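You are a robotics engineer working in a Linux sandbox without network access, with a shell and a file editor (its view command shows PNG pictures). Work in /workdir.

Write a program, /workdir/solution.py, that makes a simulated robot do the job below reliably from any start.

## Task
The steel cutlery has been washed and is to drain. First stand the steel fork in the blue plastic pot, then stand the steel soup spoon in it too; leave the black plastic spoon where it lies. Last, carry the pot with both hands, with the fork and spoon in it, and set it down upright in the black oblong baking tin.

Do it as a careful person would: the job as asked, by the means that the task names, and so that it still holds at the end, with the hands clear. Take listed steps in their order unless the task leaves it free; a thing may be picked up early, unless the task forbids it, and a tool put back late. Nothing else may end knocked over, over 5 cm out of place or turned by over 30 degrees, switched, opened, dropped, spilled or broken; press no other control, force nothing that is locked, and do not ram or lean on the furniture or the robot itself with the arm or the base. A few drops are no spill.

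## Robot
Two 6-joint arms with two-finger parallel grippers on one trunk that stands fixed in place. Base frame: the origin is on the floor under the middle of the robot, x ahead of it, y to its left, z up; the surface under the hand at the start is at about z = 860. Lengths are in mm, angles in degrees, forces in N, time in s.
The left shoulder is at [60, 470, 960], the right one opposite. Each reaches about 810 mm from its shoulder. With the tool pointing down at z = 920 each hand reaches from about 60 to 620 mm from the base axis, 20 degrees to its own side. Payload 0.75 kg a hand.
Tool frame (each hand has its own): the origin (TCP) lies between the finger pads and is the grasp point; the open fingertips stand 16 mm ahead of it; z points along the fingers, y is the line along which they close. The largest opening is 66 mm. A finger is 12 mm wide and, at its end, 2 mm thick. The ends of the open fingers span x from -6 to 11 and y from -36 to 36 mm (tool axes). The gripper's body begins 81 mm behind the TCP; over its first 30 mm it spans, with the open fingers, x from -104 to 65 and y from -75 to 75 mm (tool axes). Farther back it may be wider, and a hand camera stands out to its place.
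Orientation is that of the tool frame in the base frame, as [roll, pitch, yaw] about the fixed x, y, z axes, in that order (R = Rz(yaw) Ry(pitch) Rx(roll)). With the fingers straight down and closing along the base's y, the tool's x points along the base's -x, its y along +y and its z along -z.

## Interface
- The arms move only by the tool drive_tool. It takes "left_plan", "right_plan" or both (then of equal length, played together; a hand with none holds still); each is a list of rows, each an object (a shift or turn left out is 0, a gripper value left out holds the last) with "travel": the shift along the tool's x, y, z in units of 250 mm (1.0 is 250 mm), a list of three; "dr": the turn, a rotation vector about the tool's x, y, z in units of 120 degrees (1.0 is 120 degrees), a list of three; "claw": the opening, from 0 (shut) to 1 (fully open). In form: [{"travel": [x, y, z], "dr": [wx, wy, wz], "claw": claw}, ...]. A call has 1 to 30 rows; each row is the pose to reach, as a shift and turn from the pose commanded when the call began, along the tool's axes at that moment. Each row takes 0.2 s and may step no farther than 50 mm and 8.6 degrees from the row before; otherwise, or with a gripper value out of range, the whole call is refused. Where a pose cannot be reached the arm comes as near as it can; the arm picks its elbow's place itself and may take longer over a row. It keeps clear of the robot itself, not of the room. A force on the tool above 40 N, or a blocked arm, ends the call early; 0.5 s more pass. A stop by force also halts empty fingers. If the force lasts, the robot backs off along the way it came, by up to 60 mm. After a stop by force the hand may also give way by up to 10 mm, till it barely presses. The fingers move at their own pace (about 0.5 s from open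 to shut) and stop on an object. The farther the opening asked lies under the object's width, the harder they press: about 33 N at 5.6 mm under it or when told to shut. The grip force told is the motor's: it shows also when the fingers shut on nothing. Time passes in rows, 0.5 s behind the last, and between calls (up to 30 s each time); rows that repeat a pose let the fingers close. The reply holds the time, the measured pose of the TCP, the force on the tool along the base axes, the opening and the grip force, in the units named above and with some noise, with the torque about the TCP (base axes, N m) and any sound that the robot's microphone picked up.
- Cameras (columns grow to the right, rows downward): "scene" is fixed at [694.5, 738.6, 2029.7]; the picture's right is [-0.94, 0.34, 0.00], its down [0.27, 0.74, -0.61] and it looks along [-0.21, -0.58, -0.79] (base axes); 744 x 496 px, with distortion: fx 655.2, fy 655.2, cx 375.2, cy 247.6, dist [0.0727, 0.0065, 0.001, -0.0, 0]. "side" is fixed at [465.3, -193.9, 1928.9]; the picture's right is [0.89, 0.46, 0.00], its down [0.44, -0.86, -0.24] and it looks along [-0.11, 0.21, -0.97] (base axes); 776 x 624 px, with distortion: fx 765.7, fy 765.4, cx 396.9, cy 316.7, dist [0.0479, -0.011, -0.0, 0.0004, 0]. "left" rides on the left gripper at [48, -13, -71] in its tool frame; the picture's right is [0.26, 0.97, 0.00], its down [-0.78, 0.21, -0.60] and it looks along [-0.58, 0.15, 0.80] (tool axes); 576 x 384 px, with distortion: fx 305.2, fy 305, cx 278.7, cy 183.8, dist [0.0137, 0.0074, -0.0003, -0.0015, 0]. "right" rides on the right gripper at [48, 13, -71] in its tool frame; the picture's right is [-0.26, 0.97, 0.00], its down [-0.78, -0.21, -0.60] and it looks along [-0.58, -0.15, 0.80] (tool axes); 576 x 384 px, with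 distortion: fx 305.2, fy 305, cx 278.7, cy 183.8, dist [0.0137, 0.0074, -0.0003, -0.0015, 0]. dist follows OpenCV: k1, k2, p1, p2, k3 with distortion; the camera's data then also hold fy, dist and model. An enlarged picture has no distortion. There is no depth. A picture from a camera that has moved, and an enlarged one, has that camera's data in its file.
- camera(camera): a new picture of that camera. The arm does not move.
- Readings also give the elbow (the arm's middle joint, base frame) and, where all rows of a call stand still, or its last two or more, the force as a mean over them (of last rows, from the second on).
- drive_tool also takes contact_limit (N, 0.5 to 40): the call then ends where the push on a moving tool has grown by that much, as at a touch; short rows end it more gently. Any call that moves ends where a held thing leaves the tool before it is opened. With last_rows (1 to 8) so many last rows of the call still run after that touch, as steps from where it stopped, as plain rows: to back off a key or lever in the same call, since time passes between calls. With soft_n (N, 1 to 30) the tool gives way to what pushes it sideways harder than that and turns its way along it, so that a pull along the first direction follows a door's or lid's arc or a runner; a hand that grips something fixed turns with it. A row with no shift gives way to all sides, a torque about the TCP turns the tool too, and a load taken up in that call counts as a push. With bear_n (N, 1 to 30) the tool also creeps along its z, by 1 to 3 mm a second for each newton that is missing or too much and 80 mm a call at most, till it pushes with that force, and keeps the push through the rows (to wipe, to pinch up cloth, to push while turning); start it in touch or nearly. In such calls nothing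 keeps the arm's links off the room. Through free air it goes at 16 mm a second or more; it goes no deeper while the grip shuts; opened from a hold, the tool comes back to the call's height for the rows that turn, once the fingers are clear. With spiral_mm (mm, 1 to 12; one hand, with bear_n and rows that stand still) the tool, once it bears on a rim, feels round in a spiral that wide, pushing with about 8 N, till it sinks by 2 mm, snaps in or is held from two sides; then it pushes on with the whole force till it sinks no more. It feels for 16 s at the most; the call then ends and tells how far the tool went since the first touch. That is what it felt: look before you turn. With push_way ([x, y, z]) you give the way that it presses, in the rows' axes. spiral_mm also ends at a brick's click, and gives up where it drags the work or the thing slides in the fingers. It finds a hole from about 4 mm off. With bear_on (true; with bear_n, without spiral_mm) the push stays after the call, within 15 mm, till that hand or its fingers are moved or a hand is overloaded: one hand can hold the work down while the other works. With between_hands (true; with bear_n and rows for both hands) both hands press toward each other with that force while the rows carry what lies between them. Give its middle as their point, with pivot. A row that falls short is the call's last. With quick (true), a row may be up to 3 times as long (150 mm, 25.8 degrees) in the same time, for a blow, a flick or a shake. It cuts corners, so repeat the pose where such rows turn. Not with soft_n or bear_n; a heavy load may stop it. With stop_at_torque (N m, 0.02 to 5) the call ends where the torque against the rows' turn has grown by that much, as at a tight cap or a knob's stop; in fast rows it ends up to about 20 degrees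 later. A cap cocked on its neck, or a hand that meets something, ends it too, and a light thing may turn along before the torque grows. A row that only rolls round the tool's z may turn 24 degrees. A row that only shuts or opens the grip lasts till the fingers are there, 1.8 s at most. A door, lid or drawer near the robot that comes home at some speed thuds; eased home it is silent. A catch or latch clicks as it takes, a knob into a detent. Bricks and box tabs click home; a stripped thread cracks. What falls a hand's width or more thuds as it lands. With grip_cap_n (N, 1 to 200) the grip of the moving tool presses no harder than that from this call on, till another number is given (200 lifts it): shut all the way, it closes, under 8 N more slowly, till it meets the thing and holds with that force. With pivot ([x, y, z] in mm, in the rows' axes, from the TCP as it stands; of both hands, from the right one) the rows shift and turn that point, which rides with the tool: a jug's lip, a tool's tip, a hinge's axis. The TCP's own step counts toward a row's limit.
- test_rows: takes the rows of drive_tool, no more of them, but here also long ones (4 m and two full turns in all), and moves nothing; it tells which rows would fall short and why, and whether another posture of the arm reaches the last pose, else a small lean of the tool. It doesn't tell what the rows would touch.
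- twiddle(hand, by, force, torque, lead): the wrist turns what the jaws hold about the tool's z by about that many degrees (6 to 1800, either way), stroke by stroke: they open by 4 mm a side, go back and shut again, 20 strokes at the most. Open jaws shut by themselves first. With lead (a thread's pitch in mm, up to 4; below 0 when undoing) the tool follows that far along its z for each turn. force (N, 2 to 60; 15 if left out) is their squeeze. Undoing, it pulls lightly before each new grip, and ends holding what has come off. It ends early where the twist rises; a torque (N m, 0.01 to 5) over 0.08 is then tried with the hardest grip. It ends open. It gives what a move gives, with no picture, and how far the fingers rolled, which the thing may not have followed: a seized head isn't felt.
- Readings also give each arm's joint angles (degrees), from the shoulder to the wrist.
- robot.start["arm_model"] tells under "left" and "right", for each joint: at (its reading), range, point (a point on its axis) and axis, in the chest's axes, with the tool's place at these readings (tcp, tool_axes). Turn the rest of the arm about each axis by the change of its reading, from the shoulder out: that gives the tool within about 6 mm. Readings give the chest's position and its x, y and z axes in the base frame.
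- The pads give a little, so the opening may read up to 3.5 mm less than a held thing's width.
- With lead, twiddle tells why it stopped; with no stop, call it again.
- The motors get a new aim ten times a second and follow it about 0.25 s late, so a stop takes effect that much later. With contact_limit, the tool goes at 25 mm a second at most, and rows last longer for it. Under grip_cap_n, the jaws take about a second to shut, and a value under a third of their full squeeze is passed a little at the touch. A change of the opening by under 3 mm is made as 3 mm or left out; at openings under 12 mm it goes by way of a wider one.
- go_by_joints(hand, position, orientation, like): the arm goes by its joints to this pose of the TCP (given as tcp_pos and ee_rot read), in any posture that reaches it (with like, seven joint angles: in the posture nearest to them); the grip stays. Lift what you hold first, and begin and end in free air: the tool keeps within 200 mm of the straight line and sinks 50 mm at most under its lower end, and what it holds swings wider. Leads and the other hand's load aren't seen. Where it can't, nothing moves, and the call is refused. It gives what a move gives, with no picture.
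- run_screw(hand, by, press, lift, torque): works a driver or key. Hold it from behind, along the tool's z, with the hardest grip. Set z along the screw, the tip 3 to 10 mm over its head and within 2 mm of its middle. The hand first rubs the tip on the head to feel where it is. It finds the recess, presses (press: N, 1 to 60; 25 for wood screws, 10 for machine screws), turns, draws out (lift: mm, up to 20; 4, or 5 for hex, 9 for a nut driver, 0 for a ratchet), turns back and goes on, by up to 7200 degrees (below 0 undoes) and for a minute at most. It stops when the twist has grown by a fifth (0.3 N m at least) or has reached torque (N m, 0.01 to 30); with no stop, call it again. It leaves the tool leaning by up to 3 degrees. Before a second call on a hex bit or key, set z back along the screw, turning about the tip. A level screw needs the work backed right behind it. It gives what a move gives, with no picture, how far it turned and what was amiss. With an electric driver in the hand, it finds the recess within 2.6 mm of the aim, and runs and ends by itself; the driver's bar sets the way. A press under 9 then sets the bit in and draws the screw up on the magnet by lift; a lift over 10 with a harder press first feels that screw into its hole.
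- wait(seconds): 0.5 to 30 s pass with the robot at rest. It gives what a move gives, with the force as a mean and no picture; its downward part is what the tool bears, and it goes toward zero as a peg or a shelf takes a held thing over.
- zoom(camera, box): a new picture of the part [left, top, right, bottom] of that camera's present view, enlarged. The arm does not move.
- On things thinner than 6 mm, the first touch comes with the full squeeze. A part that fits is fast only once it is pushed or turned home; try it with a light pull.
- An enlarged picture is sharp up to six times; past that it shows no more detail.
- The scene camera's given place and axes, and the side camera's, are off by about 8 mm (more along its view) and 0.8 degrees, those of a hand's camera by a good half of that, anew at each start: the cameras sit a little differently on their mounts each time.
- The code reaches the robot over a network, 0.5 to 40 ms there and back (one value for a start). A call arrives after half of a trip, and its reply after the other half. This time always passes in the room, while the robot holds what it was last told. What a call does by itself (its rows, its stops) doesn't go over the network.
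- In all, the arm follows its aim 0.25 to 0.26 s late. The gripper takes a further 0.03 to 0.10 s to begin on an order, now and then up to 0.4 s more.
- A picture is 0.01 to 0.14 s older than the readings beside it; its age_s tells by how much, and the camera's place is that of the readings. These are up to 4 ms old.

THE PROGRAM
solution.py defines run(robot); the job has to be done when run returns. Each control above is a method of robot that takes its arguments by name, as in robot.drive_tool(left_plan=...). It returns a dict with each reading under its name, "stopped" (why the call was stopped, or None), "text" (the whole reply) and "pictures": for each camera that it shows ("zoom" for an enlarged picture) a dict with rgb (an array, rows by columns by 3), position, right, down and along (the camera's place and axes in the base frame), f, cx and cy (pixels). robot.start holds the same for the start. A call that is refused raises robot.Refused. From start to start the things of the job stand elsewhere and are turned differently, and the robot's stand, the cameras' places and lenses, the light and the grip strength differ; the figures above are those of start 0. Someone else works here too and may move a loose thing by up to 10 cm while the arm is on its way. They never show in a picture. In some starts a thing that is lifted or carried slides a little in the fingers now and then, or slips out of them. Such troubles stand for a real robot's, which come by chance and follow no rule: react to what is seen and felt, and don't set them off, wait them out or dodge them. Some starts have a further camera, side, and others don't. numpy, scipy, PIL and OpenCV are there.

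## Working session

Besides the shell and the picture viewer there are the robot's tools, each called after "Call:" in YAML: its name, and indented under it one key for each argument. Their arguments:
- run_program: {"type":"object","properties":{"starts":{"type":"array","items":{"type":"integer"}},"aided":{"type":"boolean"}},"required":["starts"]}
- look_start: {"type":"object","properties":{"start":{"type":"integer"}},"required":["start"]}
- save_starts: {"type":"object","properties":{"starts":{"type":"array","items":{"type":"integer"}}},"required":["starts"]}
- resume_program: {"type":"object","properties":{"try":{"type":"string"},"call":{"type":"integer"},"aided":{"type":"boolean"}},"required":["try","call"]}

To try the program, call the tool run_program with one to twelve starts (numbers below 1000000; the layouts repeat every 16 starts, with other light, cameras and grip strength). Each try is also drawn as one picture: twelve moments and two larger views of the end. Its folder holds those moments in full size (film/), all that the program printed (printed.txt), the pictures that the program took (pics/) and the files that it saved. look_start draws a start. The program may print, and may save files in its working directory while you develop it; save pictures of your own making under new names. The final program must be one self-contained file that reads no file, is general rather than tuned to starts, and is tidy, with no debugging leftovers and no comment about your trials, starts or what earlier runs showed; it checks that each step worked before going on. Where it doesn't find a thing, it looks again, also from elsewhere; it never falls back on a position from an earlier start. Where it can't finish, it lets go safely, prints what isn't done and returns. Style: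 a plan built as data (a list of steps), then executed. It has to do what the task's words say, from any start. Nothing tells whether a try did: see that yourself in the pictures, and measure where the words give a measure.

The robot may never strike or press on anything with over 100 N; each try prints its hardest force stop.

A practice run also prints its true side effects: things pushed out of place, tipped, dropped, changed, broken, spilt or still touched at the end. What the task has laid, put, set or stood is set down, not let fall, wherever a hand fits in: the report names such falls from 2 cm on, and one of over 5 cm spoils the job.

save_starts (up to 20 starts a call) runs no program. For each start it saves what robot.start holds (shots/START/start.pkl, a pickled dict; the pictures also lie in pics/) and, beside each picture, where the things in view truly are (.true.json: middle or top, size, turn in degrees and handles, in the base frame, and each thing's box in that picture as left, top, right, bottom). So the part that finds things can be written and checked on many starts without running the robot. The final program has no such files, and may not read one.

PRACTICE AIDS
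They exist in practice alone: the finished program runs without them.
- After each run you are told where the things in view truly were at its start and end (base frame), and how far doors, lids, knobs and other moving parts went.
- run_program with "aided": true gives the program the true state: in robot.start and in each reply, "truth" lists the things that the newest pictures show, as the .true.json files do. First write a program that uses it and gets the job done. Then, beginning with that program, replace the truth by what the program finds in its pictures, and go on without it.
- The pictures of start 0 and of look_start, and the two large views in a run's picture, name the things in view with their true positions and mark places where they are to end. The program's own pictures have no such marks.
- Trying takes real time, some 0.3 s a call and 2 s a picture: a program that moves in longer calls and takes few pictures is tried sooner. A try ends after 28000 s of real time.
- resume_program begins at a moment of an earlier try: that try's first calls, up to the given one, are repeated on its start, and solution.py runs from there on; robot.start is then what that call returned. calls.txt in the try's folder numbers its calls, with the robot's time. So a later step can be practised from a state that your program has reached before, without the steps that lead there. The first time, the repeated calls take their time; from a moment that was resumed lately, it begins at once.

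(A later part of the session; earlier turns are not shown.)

View /workdir/runs/027_start3/film.png

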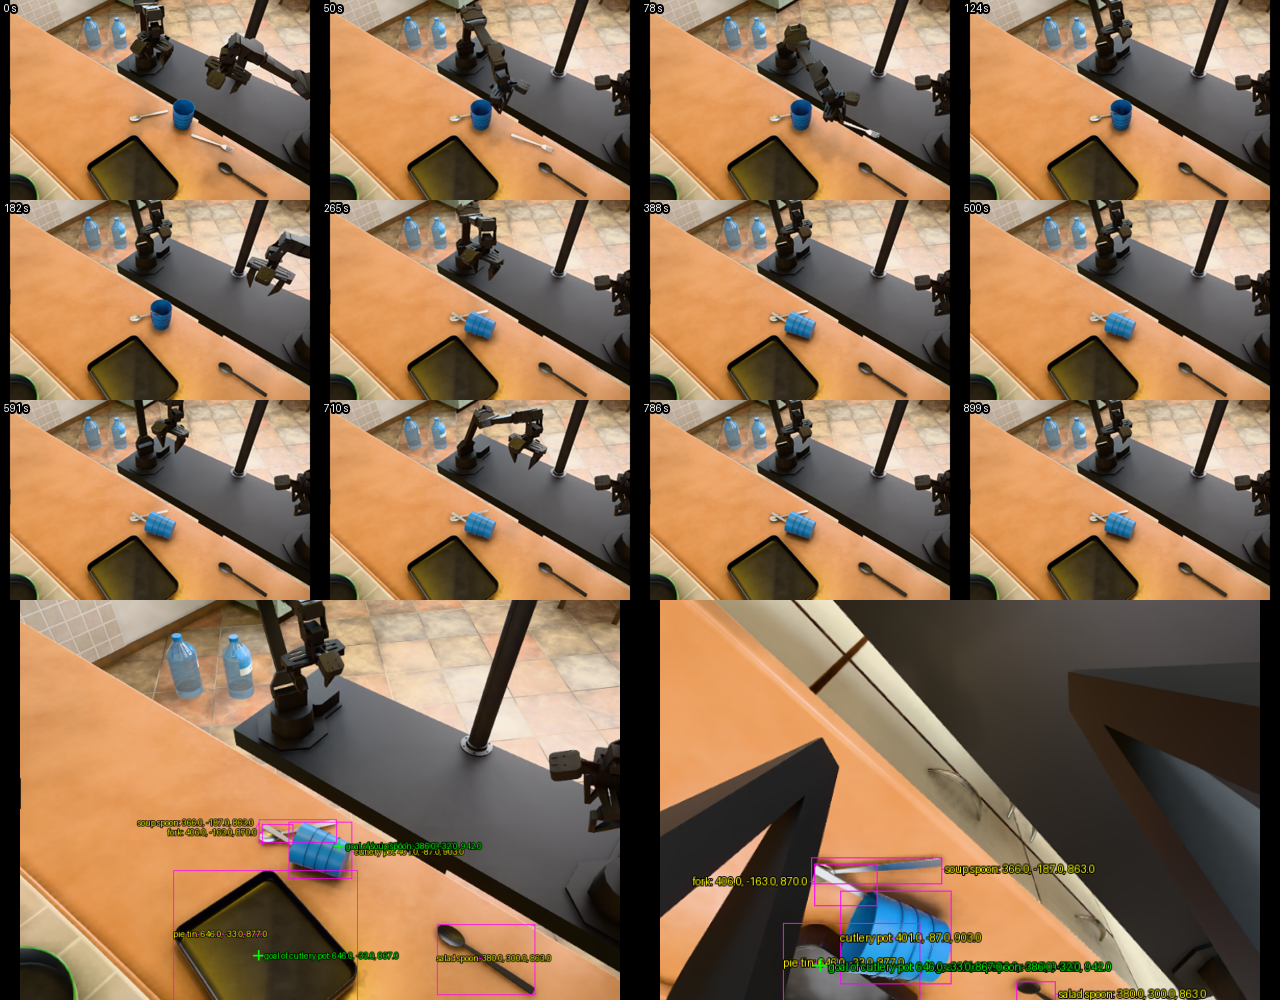

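```bash
cd /workdir && ls && wc -l src/* && cat src/a_head.py src/b_vision.py
```

```text
__pycache__
build.sh
devlib.py
exp1.py
exp2.py
exp3.py
exp4.py
mkres.sh
mont.py
pic.py
pics
runs
shots
solution.py
src
src_011
src_012
src_015
src_018
src_023
start0
tmp
tr.sh
  141 src/a_head.py
  415 src/b_vision.py
  348 src/c_arm.py
  835 src/d_job.py
   81 src/z_dev.py
   20 src/z_inj.py
 1840 total
"""Stand the steel fork and the steel soup spoon in the blue pot, then carry the pot
with both hands into the baking tin.

The fixed cameras tell roughly where things are.  Every touch is then aimed with the
hand's own camera, because only that shares the errors of the arm's readings.
Lengths are in mm, angles in degrees, forces in N.
"""
from collections import Counter
from copy import copy
from dataclasses import dataclass, field, replace
from itertools import product
from typing import Callable

import cv2
import numpy as np
from scipy.fft import irfft2, rfft2
from scipy.optimize import least_squares
from scipy.spatial import ConvexHull, cKDTree
from scipy.spatial.transform import Rotation

COUNTER_Z = 860.0
WORK_AREA = (150.0, 780.0, -480.0, 520.0)      # x from, x to, y from, y to
HANDS = ("left", "right")
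UP = np.array([0.0, 0.0, 1.0])

PIECE_LENGTH = 190.0
PIECE_TOP = 5.0                                # a lying handle's upper face over the counter
POT_HEIGHT = 115.0
POT_FLOOR = 7.0
POT_PROFILE = ((0.0, 39.8), (23.0, 43.0), (46.0, 45.3), (69.0, 46.8), (92.0, 47.7), (115.0, 47.5))
POT_RADIUS = 48.0
TIN_HALF = np.array([147.5, 117.5])
TIN_HEIGHT = 35.0
FINGERTIP = 16.0                               # ahead of the TCP
FULL_GAP = 66.0


class Setback(Exception):
    """A step did not work out as planned; it may be tried again."""


# ---------------------------------------------------------------- geometry

def turn(*rotvec):
    return Rotation.from_rotvec(np.radians(rotvec)).as_matrix()


def turn_of(matrix):
    return np.degrees(Rotation.from_matrix(matrix).as_rotvec())


def level(heading):
    """The level unit vector with this heading."""
    return np.array([np.cos(np.radians(heading)), np.sin(np.radians(heading)), 0.0])


def heading_of(vector):
    return float(np.degrees(np.arctan2(vector[1], vector[0])))


def wrapped(angle):
    return (angle + 180.0) % 360.0 - 180.0


def norm(vector, axis=-1):
    return np.linalg.norm(vector, axis=axis)


@dataclass
class Pose:
    at: np.ndarray
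    axes: np.ndarray = field(default_factory=lambda: np.eye(3))

    def place(self, points):
        return np.asarray(points, float) @ self.axes.T + self.at

    def then(self, other):
        return Pose(self.place(other.at), self.axes @ other.axes)

    def inverse(self):
        return Pose(-self.at @ self.axes, self.axes.T)

    def shifted(self, shift):
        return Pose(self.at + shift, self.axes)

    def toward(self, other, share):
        swing = turn(*turn_of(other.axes @ self.axes.T) * share)
        return Pose(self.at + (other.at - self.at) * share, swing @ self.axes)

    @property
    def heading(self):
        return heading_of(self.axes[:, 0])

    @property
    def tilt(self):
        return float(np.degrees(np.arccos(np.clip(self.axes[2, 2], -1.0, 1.0))))


def on_counter(x, y, heading=0.0, height=0.0):
    return Pose(np.array([x, y, COUNTER_Z + height]), turn(0, 0, heading))


def ring(radius, height, count=36):
    angles = np.linspace(0, 2 * np.pi, count, endpoint=False)
    return np.stack([radius * np.cos(angles), radius * np.sin(angles), np.full(count, height)], 1)


def rounded_box(half, corner, height):
    circle = ring(corner, height, 24) @ turn(0, 0, 7.5).T
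    return circle + np.sign(circle) * [*(half - corner), 0.0]


def mirrored(side):
    """A closed flat outline, anticlockwise, from the half of it that has y > 0."""
    side = np.asarray(side, float)
    return np.pad(np.vstack([side * [1, -1], side[::-1]]), ((0, 0), (0, 1)))


def bowl(middle, length, width):
    angles = np.radians(np.linspace(168, 6, 14))
    return list(zip(middle + length * np.cos(angles), width * np.sin(angles)))


# A piece of cutlery has its origin at the end of its handle and its x toward its head.
NECK = 134.0
HANDLE = [(0, 5.0), (2.5, 7.3), (38, 7.3), (NECK, 3.2)]
OUTLINES = {
    "fork": mirrored(HANDLE + [(150.5, 12.3), (159, 12.3), (190, 11.3)]),
    "spoon": mirrored(HANDLE + bowl(162, 28, 19.2)),
}
PIECE_PARTS = {kind: (points[points[:, 0] <= NECK], points[points[:, 0] >= NECK]) for kind, points in OUTLINES.items()}
# The pot and the tin have their origin in the middle of their foot.
POT_BODY = np.vstack([ring(radius, height) for height, radius in POT_PROFILE])
TIN_BODY = np.vstack([rounded_box(TIN_HALF, 25.0, TIN_HEIGHT), rounded_box(TIN_HALF - 4, 21.0, 2.0)])
# Sections through a finger, from its tip back: x from, x to, y from and y to (both beyond the pad), z.
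FINGER_SECTIONS = ((-2.2, 8.4, 0.0, 0.2, 16.0), (-12.5, 14.4, 2.7, 13.6, -14.0), (-27.0, 23.0, 6.4, 32.0, -55.0))


def finger_body(side, gap):
    return np.array([(x, side * (0.518 * gap + y), z) for *spans, z in FINGER_SECTIONS
                     for x in spans[:2] for y in spans[2:]])

# ---------------------------------------------------------------- vision

class View:
    """A picture together with the geometry of its camera."""

    def __init__(self, picture):
        self.rgb = np.asarray(picture["rgb"], np.float32)
        self.eye = np.array(picture["position"], float)
        self.axes = np.array([picture["right"], picture["down"], picture["along"]], float)
        self.focal = np.array([picture["f"], picture.get("fy", picture["f"])], float)
        self.middle = np.array([picture["cx"], picture["cy"]], float)
        self.dist = np.array(picture.get("dist", np.zeros(5)), float)
        self.clear = np.ones(self.rgb.shape[:2], np.float32)
        self.logs = np.log(cv2.GaussianBlur(self.rgb, (0, 0), 0.7) + 10.0)

    def project(self, points):
        local = (np.asarray(points, float) - self.eye) @ self.axes.T
        flat = np.clip(local[..., :2] / np.maximum(local[..., 2:], 1.0), -4.0, 4.0)
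        x, y = flat[..., 0], flat[..., 1]
        k1, k2, p1, p2, k3 = self.dist
        r2 = np.minimum(x * x + y * y, 2.0)
        gain = 1 + r2 * (k1 + r2 * (k2 + r2 * k3))
        bent = np.stack([x * gain + 2 * p1 * x * y + p2 * (r2 + 2 * x * x),
                         y * gain + 2 * p2 * x * y + p1 * (r2 + 2 * y * y)], -1)
        return bent * self.focal + self.middle

    def at_height(self, pixel, z):
        """Where the ray of a pixel meets the level plane at z."""
        flat = cv2.undistortPoints(np.array([[(pixel - self.middle) / self.focal]]), np.eye(3), self.dist)
        ray = np.append(flat.ravel(), 1.0) @ self.axes
        return self.eye + ray * (z - self.eye[2]) / ray[2]

    def scale_at(self, point):
        """Pixels to a millimetre at this point."""
        return self.focal[0] / max((point - self.eye) @ self.axes[2], 30.0)

    def silhouette(self, points):
        mask = np.zeros(self.clear.shape, np.uint8)
        cv2.fillConvexPoly(mask, cv2.convexHull(np.round(self.project(points)).astype(np.int32)), 1)
        return mask

    def hide(self, points, margin):
        """Leave out of account what a convex body covers, and so many pixels round it."""
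        size = 2 * int(margin) + 1
        self.clear[cv2.dilate(self.silhouette(points), np.ones((size, size), np.uint8)) > 0] = 0.0

    def without(self, bodies, margin):
        twin = copy(self)
        twin.clear = self.clear.copy()
        for points in bodies:
            twin.hide(points, margin)
        return twin


def sample(image, pixels):
    pixels = np.asarray(pixels, np.float32)
    return cv2.remap(image, pixels[..., 0], pixels[..., 1], cv2.INTER_LINEAR)


def is_blue(rgb):
    red, green, blue = np.moveaxis(rgb, -1, 0)
    return (blue > 1.45 * red + 12) & (green > 0.3 * blue) & (blue > 0.95 * green) & (blue > 40)


def is_orange(rgb):
    red, green, blue = np.moveaxis(rgb, -1, 0)
    return (red > 70) & (green < 0.84 * red) & (green > 0.42 * red) & (blue < 0.88 * green)


# How much an edge looks like that of a thing, from the logarithms of the colours on its two sides.

def pot_edge(inside, outside):
    step = inside - outside
    bluer = (step[..., 2] - step[..., 0]) * (outside[..., 2] - outside[..., 0] < 0.45)
    brighter = step[..., 2] * (outside[..., 2] < 4.35) * (inside[..., 2] - inside[..., 0] > 0.7)
    return np.maximum(bluer, brighter).clip(0.0) * (inside[..., 2] > inside[..., 0] - 0.05)


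def dark_edge(inside, outside):
    return np.clip(outside.max(-1) - inside.max(-1), 0.0, None) * (inside.max(-1) < 4.95)


def steel_edge(inside, outside):
    step = inside - outside
    paler = (step[..., 1] - step[..., 0]) * (outside[..., 0] > 4.2)
    on_orange = outside[..., 0] - outside[..., 1] > 0.14
    return np.maximum(4.0 * paler, 0.4 * norm(step) * ~on_orange)


def any_edge(inside, outside):
    return 1.5 * norm(inside - outside)


def border_points(view, pose, corners, count):
    """Points spread along a closed outline, in the thing's axes, each with a second one a little on."""
    ends = np.roll(corners, -1, 0)
    lengths = np.sqrt(norm(view.project(pose.place(ends)) - view.project(pose.place(corners)))
                      * norm(ends - corners))
    reached = np.cumsum(lengths)
    marks = (np.arange(count) + 0.5) / count * reached[-1]
    edge = np.searchsorted(reached, marks)
    along = (ends - corners)[edge]
    points = ends[edge] - along * ((reached[edge] - marks) / lengths[edge])[:, None]
    return points, points + along / norm(along)[:, None] * 0.1


def body_border(body, count=160):
    def border(view, pose):
        return border_points(view, pose, body[ConvexHull(view.project(pose.place(body))).vertices], count)
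    return border


def piece_border(kind):
    def border(view, pose):
        corners = OUTLINES[kind]
        if (view.eye - pose.at) @ pose.axes[:, 2] > 0:
            corners = corners[::-1]
        return border_points(view, pose, corners, 220)
    return border


def edge_profiles(view, pose, border, edge, reach):
    """The strength of the edge at each pixel step across a thing's border."""
    points, onward = border(view, pose)
    pixels = view.project(pose.place(points))
    along = view.project(pose.place(onward)) - pixels
    outward = along[:, ::-1] * [1, -1] / (norm(along)[:, None] + 1e-9)
    steps = np.arange(-reach - 2, reach + 3)
    lines = pixels[:, None] + steps[:, None] * outward[:, None]
    colours, clear = sample(view.logs, lines), sample(view.clear, lines) > 0.99
    strength = edge(colours[:, :-4], colours[:, 4:]) + edge(colours[:, 1:-3], colours[:, 3:-1])
    clear = clear[:, :-4] & clear[:, 4:]
    return points, pixels, outward, strength * clear, clear[:, reach]


@dataclass
class Fit:
    pose: Pose
    points: np.ndarray   # along the border, in the thing's axes
    clear: np.ndarray    # whether each is in clear view
    edges: np.ndarray    # how strong an edge the picture has there; 0 for none

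    @property
    def seen(self):
        return self.clear.sum() / max(len(self.clear), 1)

    @property
    def support(self):
        return np.count_nonzero(self.edges[self.clear]) / max(self.clear.sum(), 1)

    @property
    def contrast(self):
        return self.edges[self.clear].clip(0.0, 2.5).sum() / max(self.clear.sum(), 1)

    def part(self, chosen):
        return Fit(self.pose, self.points[chosen], self.clear[chosen], self.edges[chosen])

    def good(self, seen=0.35, support=0.6):
        return self.seen >= seen and self.support >= support


def best_of(fits, **least):
    """The pose of the best supported fit that is good, or None."""
    fit = max((fit for fit in fits if fit.good(**least)), key=lambda fit: fit.support ** 3 * fit.seen, default=None)
    return fit and fit.pose


def fit_outline(view, guess, border, edge, spread, reaches, pivot=(0.0, 0.0, 0.0)):
    """Fit a thing's border to the edges in a picture.

    spread: how far it may be from the guess, along and about its own axes at the pivot.
    reaches: how far to seek the edges in each round, in mm.
    """
    spread, pivot = np.array(spread, float), np.array(pivot, float)

    def posed(change):
        swing = turn(*change[3:] * spread[3:])
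        return guess.then(Pose(pivot + change[:3] * spread[:3] - swing @ pivot, swing))

    change = np.zeros(6)
    scale = view.scale_at(guess.place(pivot))
    for reach_mm in reaches:
        reach = max(int(round(reach_mm * scale)), 3)
        points, pixels, outward, strength, clear = edge_profiles(view, posed(change), border, edge, reach)
        steps = np.arange(-reach, reach + 1)
        best = np.argmax(strength / (1 + (steps / reach) ** 2), 1)
        edges = strength[np.arange(len(best)), best]
        found = edges > 0.3
        if found.sum() < 12:
            return Fit(guess, points, clear, 0.0 * edges)
        weights = strength[found] ** 2 * (np.abs(np.arange(len(steps)) - best[found, None]) <= 1)
        targets = pixels[found] + outward[found] * (weights @ steps / weights.sum(1))[:, None]

        def misses(change):
            gaps = view.project(posed(change).place(points[found])) - targets
            return (gaps * outward[found]).sum(1)

        def costs(change, slack=max(reach / 4, 1.0)):
            miss = misses(change) / slack
            return np.append(0.8 * np.sign(miss) * np.sqrt(np.log1p(miss * miss)), change)

        change = least_squares(costs, change, max_nfev=15).x
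    met = found.copy()
    met[found] = np.abs(misses(change)) < max(1.6, 0.9 * scale)
    return Fit(posed(change), points, clear, edges * met)


class Overhead:
    """What a view shows of a level plane, as a map with x down its rows and y along its columns."""

    def __init__(self, view, area, height, pitch):
        self.corner, self.pitch, self.height = np.array(area[::2]), pitch, height
        x, y = np.meshgrid(np.arange(*area[:2], pitch), np.arange(*area[2:], pitch), indexing="ij")
        pixels = view.project(np.stack([x, y, np.full_like(x, COUNTER_Z + height)], -1))
        self.rgb = sample(cv2.GaussianBlur(view.rgb, (0, 0), 0.7), pixels)
        self.clear = (sample(view.clear, pixels) > 0.99) & ~is_blue(self.rgb)

    def classes(self):
        """Maps of what is steel and of what is black: 1 where it is, -1 where it isn't, 0 where unknown."""
        logs = np.log(self.rgb + 8.0)
        tones = np.dstack([logs[..., 1] - logs[..., 0], logs[..., 1]])
        bare = counter = is_orange(self.rgb) & self.clear
        if counter.sum() < 100:
            return np.zeros(bare.shape, np.float32), np.zeros(bare.shape, np.float32)
        for width in (25.0, 12.0, 8.0):
            weight = bare.astype(np.float32)[..., None]
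            total = cv2.GaussianBlur(np.dstack([tones * weight, weight]), (0, 0), width / self.pitch)
            usual = (total[..., :2] + 1e-3 * np.median(tones[counter], 0)) / (total[..., 2:] + 1e-3)
            paler, brighter = np.moveaxis(tones - usual, -1, 0)
            bare = counter & (paler < 0.04)
        dark = np.clip((-0.62 - brighter) / 0.25, 0.0, 1.0)
        steel = np.clip((paler - 0.03) / 0.05, 0.0, 1.0) * (1 - dark)
        return tuple(((2 * share - 1) * self.clear).astype(np.float32) for share in (steel, dark))

    def room_at(self, points):
        """How far the bare counter reaches round each point."""
        bare = (is_orange(self.rgb) & (np.maximum(*self.classes()) < 0)).astype(np.uint8)
        room = cv2.distanceTransform(cv2.morphologyEx(bare, cv2.MORPH_CLOSE, np.ones((3, 3))), cv2.DIST_L2, 3)
        return self.pitch * sample(room, (np.array(points)[..., :2] - self.corner)[..., ::-1] / self.pitch)

    def search(self, evidence, outline, band, headings, keep=3):
        """The best places of a flat outline: evidence in a band within it and none in a band around."""
        middle = (outline.max(0) + outline.min(0)) / 2
        half = int((norm(outline - middle).max() + band) / self.pitch) + 2
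        shape = [cv2.getOptimalDFTSize(size + half + 1) for size in np.maximum(evidence.shape, half)]
        spectrum = rfft2(evidence, shape)
        best = np.full(evidence.shape, -1.0, np.float32)
        best_heading = np.zeros(evidence.shape, np.float32)
        for heading in headings:
            corners = ((outline - middle) @ turn(0, 0, heading).T)[:, 1::-1] / self.pitch + half
            inside = np.zeros((2 * half + 1,) * 2, np.uint8)
            cv2.fillPoly(inside, [np.round(corners * 16).astype(np.int32)], 1, shift=4)
            within, around = (part * (cv2.distanceTransform(part, cv2.DIST_L2, 3) * self.pitch < band)
                              for part in (inside, 1 - inside))
            kernel = (within / within.sum() - around / around.sum()).astype(np.float32) / 2
            score = irfft2(spectrum * rfft2(kernel[::-1, ::-1], shape), shape)
            score = score[half:half + best.shape[0], half:half + best.shape[1]]
            best_heading[score > best] = heading
            best = np.maximum(best, score)
        places = []
        for _ in range(keep):
            cell = np.unravel_index(best.argmax(), best.shape)
            centre = on_counter(*self.corner + np.array(cell) * self.pitch, best_heading[cell], self.height)
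            places.append((float(best[cell]), centre.then(Pose(-middle * [1, 1, 0]))))
            cv2.circle(best, (int(cell[1]), int(cell[0])), int(45 / self.pitch), -1.0, -1)
        return places


def area_round(point, half):
    return point[0] - half, point[0] + half, point[1] - half, point[1] + half


def middle_of(piece):
    return piece.place([PIECE_LENGTH / 2, 0, 0])


def reversed_piece(piece):
    return piece.then(Pose(np.array([PIECE_LENGTH, 0.0, 0.0]), turn(0, 0, 180)))


def spot_pot(view, area=WORK_AREA):
    """Roughly where the pot stands: the blue patch over the counter that is nearest to its size."""
    mask = cv2.morphologyEx((is_blue(view.rgb) * view.clear).astype(np.uint8), cv2.MORPH_CLOSE,
                            np.ones((7, 7), np.uint8))
    count, _, stats, centres = cv2.connectedComponentsWithStats(mask)
    places = []
    for size, centre in zip(stats[1:, cv2.CC_STAT_AREA], centres[1:]):
        x, y, _ = view.at_height(centre, COUNTER_Z + 0.58 * POT_HEIGHT)
        if size > 80 and area[0] < x < area[1] and area[2] < y < area[3]:
            pot = on_counter(x, y)
            share = size / max((view.silhouette(pot.place(POT_BODY)) * view.clear).sum(), 1)
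            places.append((min(share, 1 / share), pot))
    share, pot = max(places, key=lambda place: place[0], default=(0.0, None))
    return pot if share > 0.3 else None


def fit_pot(view, guess, spread=(30, 30, 0.3, 0.1, 0.1, 0.01), reaches=(20, 12, 6, 3, 2)):
    return fit_outline(view, guess, body_border(POT_BODY), pot_edge, spread, reaches, (0, 0, POT_HEIGHT / 2))


def find_pot(view):
    guess = spot_pot(view)
    return guess and best_of([fit_pot(view, guess)], seen=0.4, support=0.55)


def pot_near(view, guess):
    """The pot as a hand camera shows it near a guess, though the fingers hide much of it; or None."""
    worth = (2.0 * is_blue(view.rgb) - 1.0) * view.clear
    for pitch in (14.0, 5.0):
        guess = max((guess.shifted([pitch * x, pitch * y, 0.0]) for x, y in product(range(-3, 4), repeat=2)),
                    key=lambda pot: worth[view.silhouette(pot.place(POT_BODY)) > 0].sum() - norm(pot.at - guess.at))
    fits = [fit_pot(view, guess.shifted(UP * z), (12, 12, 10, 3, 3, 0.01), (9, 5, 3, 2, 1.5)) for z in (0, -10, 10)]
    return best_of(fits, seen=0.15, support=0.6)


def pot_by_rim(view, guess):
    """The pot from a short arc of its rim, as a hand sees it from just over its mouth; or None."""
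    fits = [fit_pot(view, guess.shifted([x, y, 0.0]), (10, 10, 4, 1, 1, 0.01), (14, 8, 4, 2))
            for x, y in ((0, 0), *product((-12, 12), repeat=2))]
    pots = [fit.pose for fit in fits if fit.good(0.06, 0.85)]
    return min(pots, key=lambda pot: norm(pot.at - guess.at), default=None)


def pot_mismatch(view, pot):
    """The share of the pixels in and just around a pot's expected outline that gainsay it."""
    inner, outer, near = (view.silhouette(pot.place(POT_BODY * [scale, scale, 1.0])) * view.clear > 0
                          for scale in (0.72, 1.28, 2.0))
    warm = view.rgb[..., 0] > view.rgb[..., 2] + 25
    wrong = (inner & warm).sum() + (near & ~outer & is_blue(view.rgb)).sum()
    return wrong / (inner.sum() + 400.0)


def new_over_rim(before, after, pot):
    """The area that has changed between two views of a fixed camera, where handles stand out of the pot."""
    crown = after.silhouette(pot.place(np.vstack([ring(POT_RADIUS, POT_HEIGHT), ring(85.0, 180.0)])))
    changed = (np.abs(after.logs - before.logs).max(-1) > 0.25).astype(np.uint8)
    changed = cv2.morphologyEx(changed, cv2.MORPH_OPEN, np.ones((2, 2), np.uint8))
    return (changed * crown * before.clear * after.clear).sum() / after.scale_at(pot.place(UP * POT_HEIGHT)) ** 2


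def fit_tin(view, guess, reaches=(14, 8, 4, 3)):
    """Fit the tin.  A camera's error along its view makes it seem higher or lower, which is taken out again."""
    fit = fit_outline(view, guess, body_border(TIN_BODY, 240), dark_edge, (20, 20, 4, 0.5, 0.5, 6), reaches)
    x, y, _ = view.at_height(view.project(fit.pose.at), COUNTER_Z)
    return replace(fit, pose=on_counter(x, y, fit.pose.heading))


def find_tin(view):
    """The tin, by its black rim on the counter."""
    overhead = Overhead(view, (WORK_AREA[0], WORK_AREA[1] + 80, *WORK_AREA[2:]), 0.7 * TIN_HEIGHT, 3.0)
    bright = overhead.rgb.max(-1)
    counter = is_orange(overhead.rgb) & (bright > 0.6 * np.percentile(bright, 80))
    evidence = np.where(counter, -1.0, bright < 0.45 * np.percentile(bright, 80)) * overhead.clear
    places = overhead.search(evidence.astype(np.float32), rounded_box(TIN_HALF, 25.0, 0.0), 14.0, range(0, 180, 3))
    fits = [fit_tin(view, on_counter(tin.at[0] + x, tin.at[1] + y, tin.heading)) for score, tin in places
            for x, y in product((0, -18, 18), repeat=2) if score > max(0.2, 0.7 * places[0][0])]
    fit = max((fit for fit in fits if fit.good(0.35, 0.7)), key=lambda fit: fit.contrast, default=None)
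    return fit and fit.pose


def piece_places(view, kind, area, pitch=1.5):
    """The places that look most like this piece of steel cutlery, best first."""
    overhead = Overhead(view, area, PIECE_TOP, pitch)
    places = overhead.search(overhead.classes()[0], OUTLINES[kind], 9.0, range(0, 360, 3), keep=5)
    return [piece for score, piece in places if score > 0.25]


def fit_piece(view, kind, guess, spread=(15, 15, 6, 2, 2, 8), reaches=(8, 4, 2, 1.5, 1.5), pivot=(60, 0, 0)):
    return fit_outline(view, guess, piece_border(kind), steel_edge, spread, reaches, pivot)


def is_steel(view, piece):
    """Whether a piece's handle is too bright, against the counter beside it, to be of black plastic."""
    pixels = view.project(piece.place([np.linspace([8, y, 0], [110, y, 0], 30) for y in (0, -15, 15)]))
    clear = (sample(view.clear, pixels) > 0.99).all(0)
    middle, *sides = sample(view.logs, pixels)[:, clear, :2].mean(-1)
    return clear.sum() >= 8 and np.median(middle - np.mean(sides, 0)) > -0.68


def recognise(view, kind, guess, rivals):
    """Fit a piece near the guess, either way round; None unless it plainly is this piece and none of its rivals."""
    def fitted(name):
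        fits = [fit_piece(view, name, pose.then(Pose(np.array([x, 0.0, 0.0]))))
                for pose, x in product((guess, reversed_piece(guess)), (0.0, -10.0, 10.0))]
        return max(fits, key=lambda fit: fit.support)

    fit = fitted(kind)
    handle, end = (fit.part(fit.points[:, 0] < length) for length in (NECK, 3.0))
    plain = fit.good(0.5, 0.77) and handle.good(0.5, 0.9) and (end.seen < 0.5 or end.support > 0.5)
    if plain and is_steel(view, fit.pose) and all(fitted(rival).support < fit.support - 0.04 for rival in rivals):
        return fit.pose
    return None


def clutter_beside(view, piece):
    """Points of other things that lie beside a piece's handle, in the piece's axes."""
    overhead = Overhead(view, area_round(piece.place([50, 0, 0]), 90.0), PIECE_TOP, 1.5)
    covered = cv2.morphologyEx((np.maximum(*overhead.classes()) > 0).astype(np.uint8), cv2.MORPH_OPEN,
                               np.ones((3, 3), np.uint8))
    points = overhead.corner + np.argwhere(covered) * overhead.pitch
    points = (points - piece.at[:2]) @ turn(0, 0, piece.heading)[:2, :2]
    return points[np.abs(points[:, 1]) > 12.0]


def fit_fingers(view, tool, gap):
    """Where the tool is by the look of its fingertips."""
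    def border(view, pose):
        parts = [body_border(finger_body(side, gap)[:8], 240)(view, pose) for side in (-1, 1)]
        points, onward = (np.vstack(part) for part in zip(*parts))
        return points[points[:, 2] > -10], onward[points[:, 2] > -10]

    fits = [fit_outline(view, tool.then(Pose(np.array([x, 0.0, z]))), border, dark_edge, (6, 4, 7, 0.3, 0.3, 0.4),
                        (8, 4, 2, 1, 1), (0, 0, FINGERTIP)) for x, z in ((0, 0), *product((-4, 4), (-7, 7)))]
    return max(fits, key=lambda fit: fit.support)
```

```bash
cd /workdir && cat src/c_arm.py
```

```text
# ---------------------------------------------------------------- arms

def box_points(*spans, pitch=14.0):
    grids = [np.linspace(low, high, int(np.ceil((high - low) / pitch)) + 1) for low, high in spans]
    return np.array(list(product(*grids)))


# The hand without its fingers, in tool axes: rail, carriage, motor, housing and camera.
HAND_BODY = np.vstack([
    box_points((-22, 22), (-76, 76), (-102, -76)),
    box_points((-36, 33), (-40, 40), (-104, -90)),
    box_points((-38, 28), (-28, 28), (-200, -104), pitch=22),
    box_points((-116, -36), (-24, 24), (-142, -103), pitch=18),
    box_points((22, 66), (-23, 23), (-96, -68)),
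])
LINK_RADIUS = 48.0
TOUCH_STEP = 1.6
TOUCH_FORCE = 11.0
STIFFNESS = np.array([2.8, 5.0, 6.0, 1.5, 2.5, 1.0])       # N m for a degree, shoulder to wrist


def hand_points(gap):
    fingers = [finger_body(side, gap).reshape(-1, 4, 3) for side in (-1, 1)]
    return np.vstack([HAND_BODY] + [np.linspace(a, b, 6).reshape(-1, 3)
                                    for finger in fingers for a, b in zip(finger, finger[1:])])


def about(axis, angle):
    c, s = np.cos(np.radians(angle)), np.sin(np.radians(angle))
    if axis == "z":
        return np.array([[c, -s, 0], [s, c, 0], [0, 0, 1]])
    return np.array([[c, 0, s], [0, 1, 0], [-s, 0, c]])


def pointing(heading, pitch=0.0):
    """Tool axes with the fingers down and -x toward the heading, then swung toward it by pitch."""
    return about("z", heading) @ about("y", 180.0 - pitch)


class Arm:
    """One arm's kinematics, and what was last asked of it."""

    def __init__(self, hand, start):
        model = start["arm_model"][hand]
        chest = Pose(np.array(start["chest position"]), np.array(start["chest axes"]).T)
        shoulder, elbow, wrist, tcp = chest.place([model["point"][i] for i in (1, 3, 5)] + [model["tcp"]])
        self.hand, self.side = hand, 1.0 if hand == "right" else -1.0
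        self.shoulder = shoulder
        self.upper, self.fore, self.tool = norm(elbow - shoulder), norm(wrist - elbow), norm(tcp - wrist)
        ahead = (elbow - shoulder) @ level(self.side * model["at"][0])
        self.crank = np.degrees(np.arctan2(ahead, (elbow - shoulder)[2])) - model["at"][1]
        self.limits = np.delete(np.array(model["range"]), 2, 0)
        self.read(start)
        self.forget_aim()

    def read(self, reply):
        axes = Rotation.from_euler("xyz", reply[self.hand + "_ee_rot"], degrees=True).as_matrix()
        self.pose = Pose(np.array(reply[self.hand + "_tcp_pos"], float), axes)
        self.joints = np.delete(np.array(reply[self.hand + "_joint angles"], float), 2)
        self.gap = reply[self.hand + "_finger_gap"]
        self.force = np.array(reply[self.hand + "_contact_force"], float)
        self.grip_force = reply[self.hand + "_gripper_force"]

    def forget_aim(self):
        """After a stop the robot holds the arm where it is, against gravity alone."""
        self.aim, self.sense, self.push = self.joints, np.zeros(6), np.zeros(3)
        self.command = self.command_for(self.joints)

    def skeleton(self, joints):
        """The elbow, the wrist and the tool's pose."""
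        waist = about("z", self.side * joints[0])
        elbow = self.shoulder + waist @ about("y", joints[1] + self.crank)[:, 2] * self.upper
        axes = waist @ about("y", joints[1] + joints[2])
        wrist = elbow + axes[:, 2] * self.fore
        axes = axes @ about("z", self.side * joints[3]) @ about("y", joints[4]) @ about("z", self.side * joints[5])
        return elbow, wrist, Pose(wrist + axes[:, 2] * self.tool, axes)

    def forward(self, joints):
        return self.skeleton(joints)[2]

    def stretch(self, pose):
        return norm(pose.at - pose.axes[:, 2] * self.tool - self.shoulder)

    def inverse(self, pose):
        """The joint angles for a pose, elbow up and wrist bent forward; None where out of reach."""
        way = pose.at - pose.axes[:, 2] * self.tool - self.shoulder
        far = norm(way)
        if not 90.0 < far < self.upper + self.fore - 4.0:
            return None
        slope = np.arccos(way[2] / far)
        upper = slope - np.arccos((self.upper ** 2 + far ** 2 - self.fore ** 2) / (2 * self.upper * far))
        fore = slope + np.arccos((self.fore ** 2 + far ** 2 - self.upper ** 2) / (2 * self.fore * far))
        waist, upper, fore = heading_of(way), np.degrees(upper) - self.crank, np.degrees(fore)
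        rest = (about("z", waist) @ about("y", fore)).T @ pose.axes
        roll, bend, spin = np.degrees([np.arctan2(rest[1, 2], rest[0, 2]), np.arccos(np.clip(rest[2, 2], -1, 1)),
                                       np.arctan2(rest[2, 1], -rest[2, 0])])
        return np.array([self.side * waist, upper, fore - upper, self.side * roll, bend, self.side * spin])

    def leeway(self, poses):
        """The fewest degrees that the joints keep from their limits and from a straight wrist."""
        joints = [self.inverse(pose) for pose in poses]
        if any(each is None for each in joints) or np.abs(np.diff(joints, axis=0)).max(initial=0) > 90:
            return -90.0
        joints = np.array(joints)
        return min((joints - self.limits[:, 0]).min(), (self.limits[:, 1] - joints).min(), joints[:, 4].min() - 7)

    def lag(self, joints):
        """How far the joints rest from their command: sag by gravity, and friction against the last motion."""
        upper, fore = np.radians([joints[1] + self.crank, joints[1] + joints[2]])
        outward = self.forward(joints).axes[:, 2] @ level(self.side * joints[0])
        load = np.sin(upper) + 0.6 * np.sin(fore) + 0.1 * outward
        sag = np.array([0.0, 0.17 + 1.03 * load, 0.4, 0.0, 0.06, 0.0])
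        friction = np.array([0.14, 0.52 + 0.52 * load, 0.37, 0.14, 0.22, 0.1])
        return sag - 0.92 * friction * self.sense

    def command_for(self, joints):
        """The pose to command so that the arm comes to these joint angles, pressing with self.push."""
        self.sense = np.clip(self.sense + (joints - self.aim) / 0.06, -1.0, 1.0)
        self.aim = joints
        offset = -self.lag(joints)
        if self.push.any():
            at = self.forward(joints).at
            levers = np.array([self.forward(joints + step).at - at for step in np.eye(6) * 0.1]) / np.radians(100.0)
            offset += levers @ self.push / STIFFNESS
        return self.forward(np.clip(joints + offset, *self.limits.T))

    def line(self, goal, step):
        """Joint angles along the straight way from the present aim to a pose."""
        begin = self.forward(self.aim)
        count = int(max(norm(goal.at - begin.at) / step, norm(turn_of(goal.axes @ begin.axes.T)) / 5.0)) + 1
        path = [self.inverse(begin.toward(goal, share)) for share in np.linspace(0, 1, count + 1)[1:]]
        if any(joints is None for joints in path) or np.abs(np.diff([self.aim, *path], axis=0)).max() > 60:
            raise Setback(f"the {self.hand} hand cannot reach that far")
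        return path

    def links(self, joints):
        elbow, wrist, _ = self.skeleton(joints)
        return np.vstack([np.linspace(self.shoulder, elbow, 8)[3:], np.linspace(elbow, wrist, 10)])

    def bodies(self):
        """Convex bodies that cover the arm and its hand as they are now."""
        elbow, wrist, _ = self.skeleton(self.joints)
        disc = ring(LINK_RADIUS, 0.0, 8)
        links = [np.vstack([begin + disc, end + disc]) for begin, end in ((self.shoulder, elbow), (elbow, wrist))]
        fingers = [finger_body(side, self.gap) for side in (-1, 1)]
        return links + [self.pose.place(part) for part in (HAND_BODY, *fingers)]


@dataclass
class Room:
    """What is known to stand in the hands' way."""
    pot: Pose = None
    tin: Pose = None
    standing: dict = field(default_factory=dict)           # kind of piece: the heading of its lean

    def shifted(self, shift):
        return replace(self, pot=self.pot and self.pot.shifted(shift), tin=self.tin and self.tin.shifted(shift))

    def clearance(self, points):
        gaps = [np.full(len(points), 200.0)]
        if self.pot is not None:
            local = points - self.pot.at
            gaps.append(outside(norm(local[:, :2]) - POT_RADIUS, local[:, 2] - POT_HEIGHT))
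            for heading in self.standing.values():
                handle = np.linspace(level(heading) * 40 + UP * POT_HEIGHT, level(heading) * 72 + UP * 178, 5)
                gaps.append(norm(local[:, None] - handle).min(1) - 22.0)
        if self.tin is not None:
            local = self.tin.inverse().place(points)
            gaps.append(outside(*(np.abs(local[:, :2]) - TIN_HALF).T, local[:, 2] - TIN_HEIGHT))
        return np.min(gaps, 0)


def outside(*excesses):
    """The signed distance from a solid, from how far a point lies beyond each of its bounds."""
    excesses = np.stack(excesses, -1)
    return norm(np.maximum(excesses, 0.0)) + np.minimum(excesses.max(-1), 0.0)


class Rig:
    """The robot's two arms and its cameras."""

    def __init__(self, robot):
        self.robot = robot
        self.arms = {hand: Arm(hand, robot.start) for hand in HANDS}
        self.fixed_cameras = [name for name in ("scene", "side") if name in robot.start["pictures"]]
        self.wide = {name: View(robot.start["pictures"][name]) for name in self.fixed_cameras}
        self.mount_errors = {hand: [] for hand in HANDS}
        for hand, arm in self.arms.items():
            self.hand_view(arm, robot.start["pictures"][hand])

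    def other(self, arm):
        return self.arms["left" if arm.hand == "right" else "right"]

    def drive(self, paths, claw=None, hold=1):
        """Play joint paths, one to an arm, together."""
        count = max(len(path) for path in paths.values())
        commands = {}
        for arm, path in paths.items():
            path = np.array([arm.aim, *path])
            marks = np.linspace(0, len(path) - 1, count + 1)
            path = np.array([np.interp(marks, np.arange(len(path)), column) for column in path.T]).T
            first = path[0] + np.clip(path[1] - path[0], -0.13, 0.13)      # takes up the friction
            commands[arm] = [arm.command] + [arm.command_for(joints) for joints in (first, *path[1:])]
        rows = []
        for index in range(count + 1):
            steps = [poses[index].inverse().then(poses[index + 1]) for poses in commands.values()]
            parts = int(max(max(norm(step.at) / 45.0, norm(turn_of(step.axes)) / 8.0) for step in steps)) + 1
            rows += [{arm: poses[index].toward(poses[index + 1], (part + 1) / parts) for arm, poses in commands.items()}
                     for part in range(parts)]
        rows += rows[-1:] * hold
        for begin in range(0, len(rows), 30):
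            self.send(rows[begin:begin + 30], {} if claw is None else {"claw": claw})

    def send(self, rows, fingers):
        plans = {}
        for arm in rows[0]:
            steps = [arm.command.inverse().then(row[arm]) for row in rows]
            plans[arm.hand + "_plan"] = [{"travel": (step.at / 250.0).tolist(),
                                          "dr": (turn_of(step.axes) / 120.0).tolist(), **fingers} for step in steps]
        reply = self.robot.drive_tool(**plans)
        for arm in self.arms.values():
            arm.read(reply)
        for arm, pose in rows[-1].items():
            arm.command = pose
            if reply["stopped"]:
                arm.forget_aim()
        if reply["stopped"]:
            raise Setback(reply["stopped"])

    def move(self, goals, step=25.0, **options):
        """Go straight to a pose with each of these arms."""
        self.drive({arm: arm.line(goal, step) for arm, goal in goals.items()}, **options)

    def settle(self, goals, step=15.0, within=2.0, **options):
        """Go straight to the poses, and make up for what the readings show to be missing."""
        self.move(goals, step, **options)
        for _ in range(2):
            misses = {arm: goal.at - arm.pose.at for arm, goal in goals.items()}
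            if max(norm(miss) for miss in misses.values()) < within:
                break
            self.move({arm: arm.forward(arm.aim).shifted(np.clip(miss, -6, 6)) for arm, miss in misses.items()})

    def grip(self, arms, claw):
        self.drive({arm: [arm.aim] for arm in arms}, claw=claw, hold=5)

    def lower_to_touch(self, arms, farthest):
        """Go down in small steps till the readings no longer follow, or the force rises; tells whether they did."""
        heights, forces = [np.mean([arm.pose.at[2] for arm in arms])], []
        for _ in range(int(farthest / TOUCH_STEP)):
            self.move({arm: arm.forward(arm.aim).shifted(-TOUCH_STEP * UP) for arm in arms}, hold=0)
            heights.append(np.mean([arm.pose.at[2] for arm in arms]))
            forces.append(np.mean([arm.force[2] for arm in arms]))
            stalled = len(heights) > 3 and heights[-4] - heights[-1] < TOUCH_STEP
            if stalled or forces[-1] > np.median(forces[:3]) + TOUCH_FORCE:
                return True
        return False

    def hover(self, arm, height):
        """Lift off what the hand touches and come down again till it reads this much above it."""
        goal = arm.pose.at[2] + height
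        self.move({arm: arm.forward(arm.aim).shifted((height + 9.0) * UP)}, step=5.0, hold=0)
        for _ in range(10):
            above = arm.pose.at[2] - goal
            if above < 0.3:
                break
            self.move({arm: arm.forward(arm.aim).shifted(-min(0.6 * above + 0.2, 3.0) * UP)}, hold=0)

    def rise(self, arm, height, **options):
        """Go straight up to this height, or as near to it as the joints allow."""
        here = arm.forward(arm.aim)
        poses = [here.shifted(UP * lift) for lift in np.arange(height - here.at[2], 0.0, -15.0)]
        goal = next((pose for pose in poses if arm.leeway([pose]) > 3.0 and arm.stretch(pose) < 580.0), None)
        if goal is not None:
            self.move({arm: goal}, **options)

    def path_clearance(self, arm, path, room, load=()):
        """The least distance of the arm, its hand and its load from the room and from the other arm."""
        other = self.other(arm)
        bodies = ((cKDTree(other.forward(other.aim).place(hand_points(FULL_GAP))), 10.0),
                  (cKDTree(other.links(other.aim)), LINK_RADIUS + 10.0))
        shape = np.vstack([hand_points(arm.gap), *load])
        hand = np.vstack([arm.forward(joints).place(shape) for joints in path])
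        links = np.vstack([arm.links(joints) for joints in path])
        gaps = []
        for points, radius in ((hand, 0.0), (links, LINK_RADIUS)):
            gaps += [room.clearance(points).min() - radius, points[:, 2].min() - COUNTER_Z - radius]
            gaps += [tree.query(points, distance_upper_bound=200.0)[0].min() - girth - radius for tree, girth in bodies]
        return min(gaps)

    def route(self, arm, begin, end, room, load=()):
        """A path through joint space, arched as high as it needs to be, and its clearance."""
        span = np.abs(end - begin)
        count = int(max(span[:3].max() / 3.0, span[3:].sum() / 7.0, 3))
        shares = (1 - np.cos(np.linspace(0, np.pi, int(1.3 * count) + 1)))[:, None] / 2
        wanted = min(self.path_clearance(arm, [begin, end], room, load) - 3.0, 40.0)
        routes = []
        for arch in (0.0, 8.0, 16.0, 26.0):
            path = begin + (end - begin) * shares - arch * np.sqrt(np.sin(np.pi * shares).clip(0)) * np.eye(6)[1]
            path = np.clip(path, *(arm.limits + [2.0, -2.0]).T)
            routes.append((self.path_clearance(arm, path[::2], room, load), path[1:]))
            if routes[-1][0] >= wanted:
                break
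        return max(routes, key=lambda route: route[0])

    def travel(self, arm, goal, room, load=(), **options):
        """Go through free air to a pose, however the wrist has to turn for it."""
        end = arm.inverse(goal)
        if end is None:
            raise Setback(f"the {arm.hand} hand cannot reach that far")
        clearance, path = self.route(arm, arm.aim, end, room, load)
        if clearance < min(8.0, self.path_clearance(arm, [arm.aim], room, load) - 3.0):
            raise Setback(f"no clear way for the {arm.hand} hand")
        self.drive({arm: path}, **options)

    def anchor(self, arm):
        """Give the present command again as an absolute pose, so that no error stays in the relative ones."""
        angles = Rotation.from_matrix(arm.command.axes).as_euler("xyz", degrees=True)
        arm.read(self.robot.go_by_joints(hand=arm.hand, position=arm.command.at.tolist(), orientation=angles.tolist(),
                                         like=np.insert(arm.aim, 2, 0.0).tolist()))

    def look(self, camera):
        picture = self.robot.camera(camera=camera)["pictures"][camera]
        if camera in HANDS:
            return self.hand_view(self.arms[camera], picture)
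        return View(picture).without([body for arm in self.arms.values() for body in arm.bodies()], 6)

    def look_closely(self, camera, points):
        """An enlarged picture of these points from a fixed camera; None if they are out of its view."""
        wide = self.wide[camera]
        pixels, size = wide.project(points), wide.clear.shape[::-1]
        low, high = np.clip([pixels.min(0), pixels.max(0)], 0, size).astype(int)
        if (high - low).min() < 20:
            return None
        return View(self.robot.zoom(camera=camera, box=[*low.tolist(), *high.tolist()])["pictures"]["zoom"])

    def hand_view(self, arm, picture):
        """A hand camera's view, set right by where it shows the fingertips, with the fingers left out."""
        view, errors = View(picture), self.mount_errors[arm.hand]
        if arm.gap > 30.0 and len(errors) < 5:
            fit = fit_fingers(view, arm.pose, arm.gap)
            if fit.good(0.9, 0.93):
                errors.append(arm.pose.inverse().then(fit.pose).place([0, 0, FINGERTIP]) - [0, 0, FINGERTIP])
        if errors:
            view.eye -= arm.pose.axes @ np.median(errors, 0)
        for side in (-1, 1):
            view.hide(arm.pose.place(finger_body(side, arm.gap)), 6 if errors else 16)
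        return view
```

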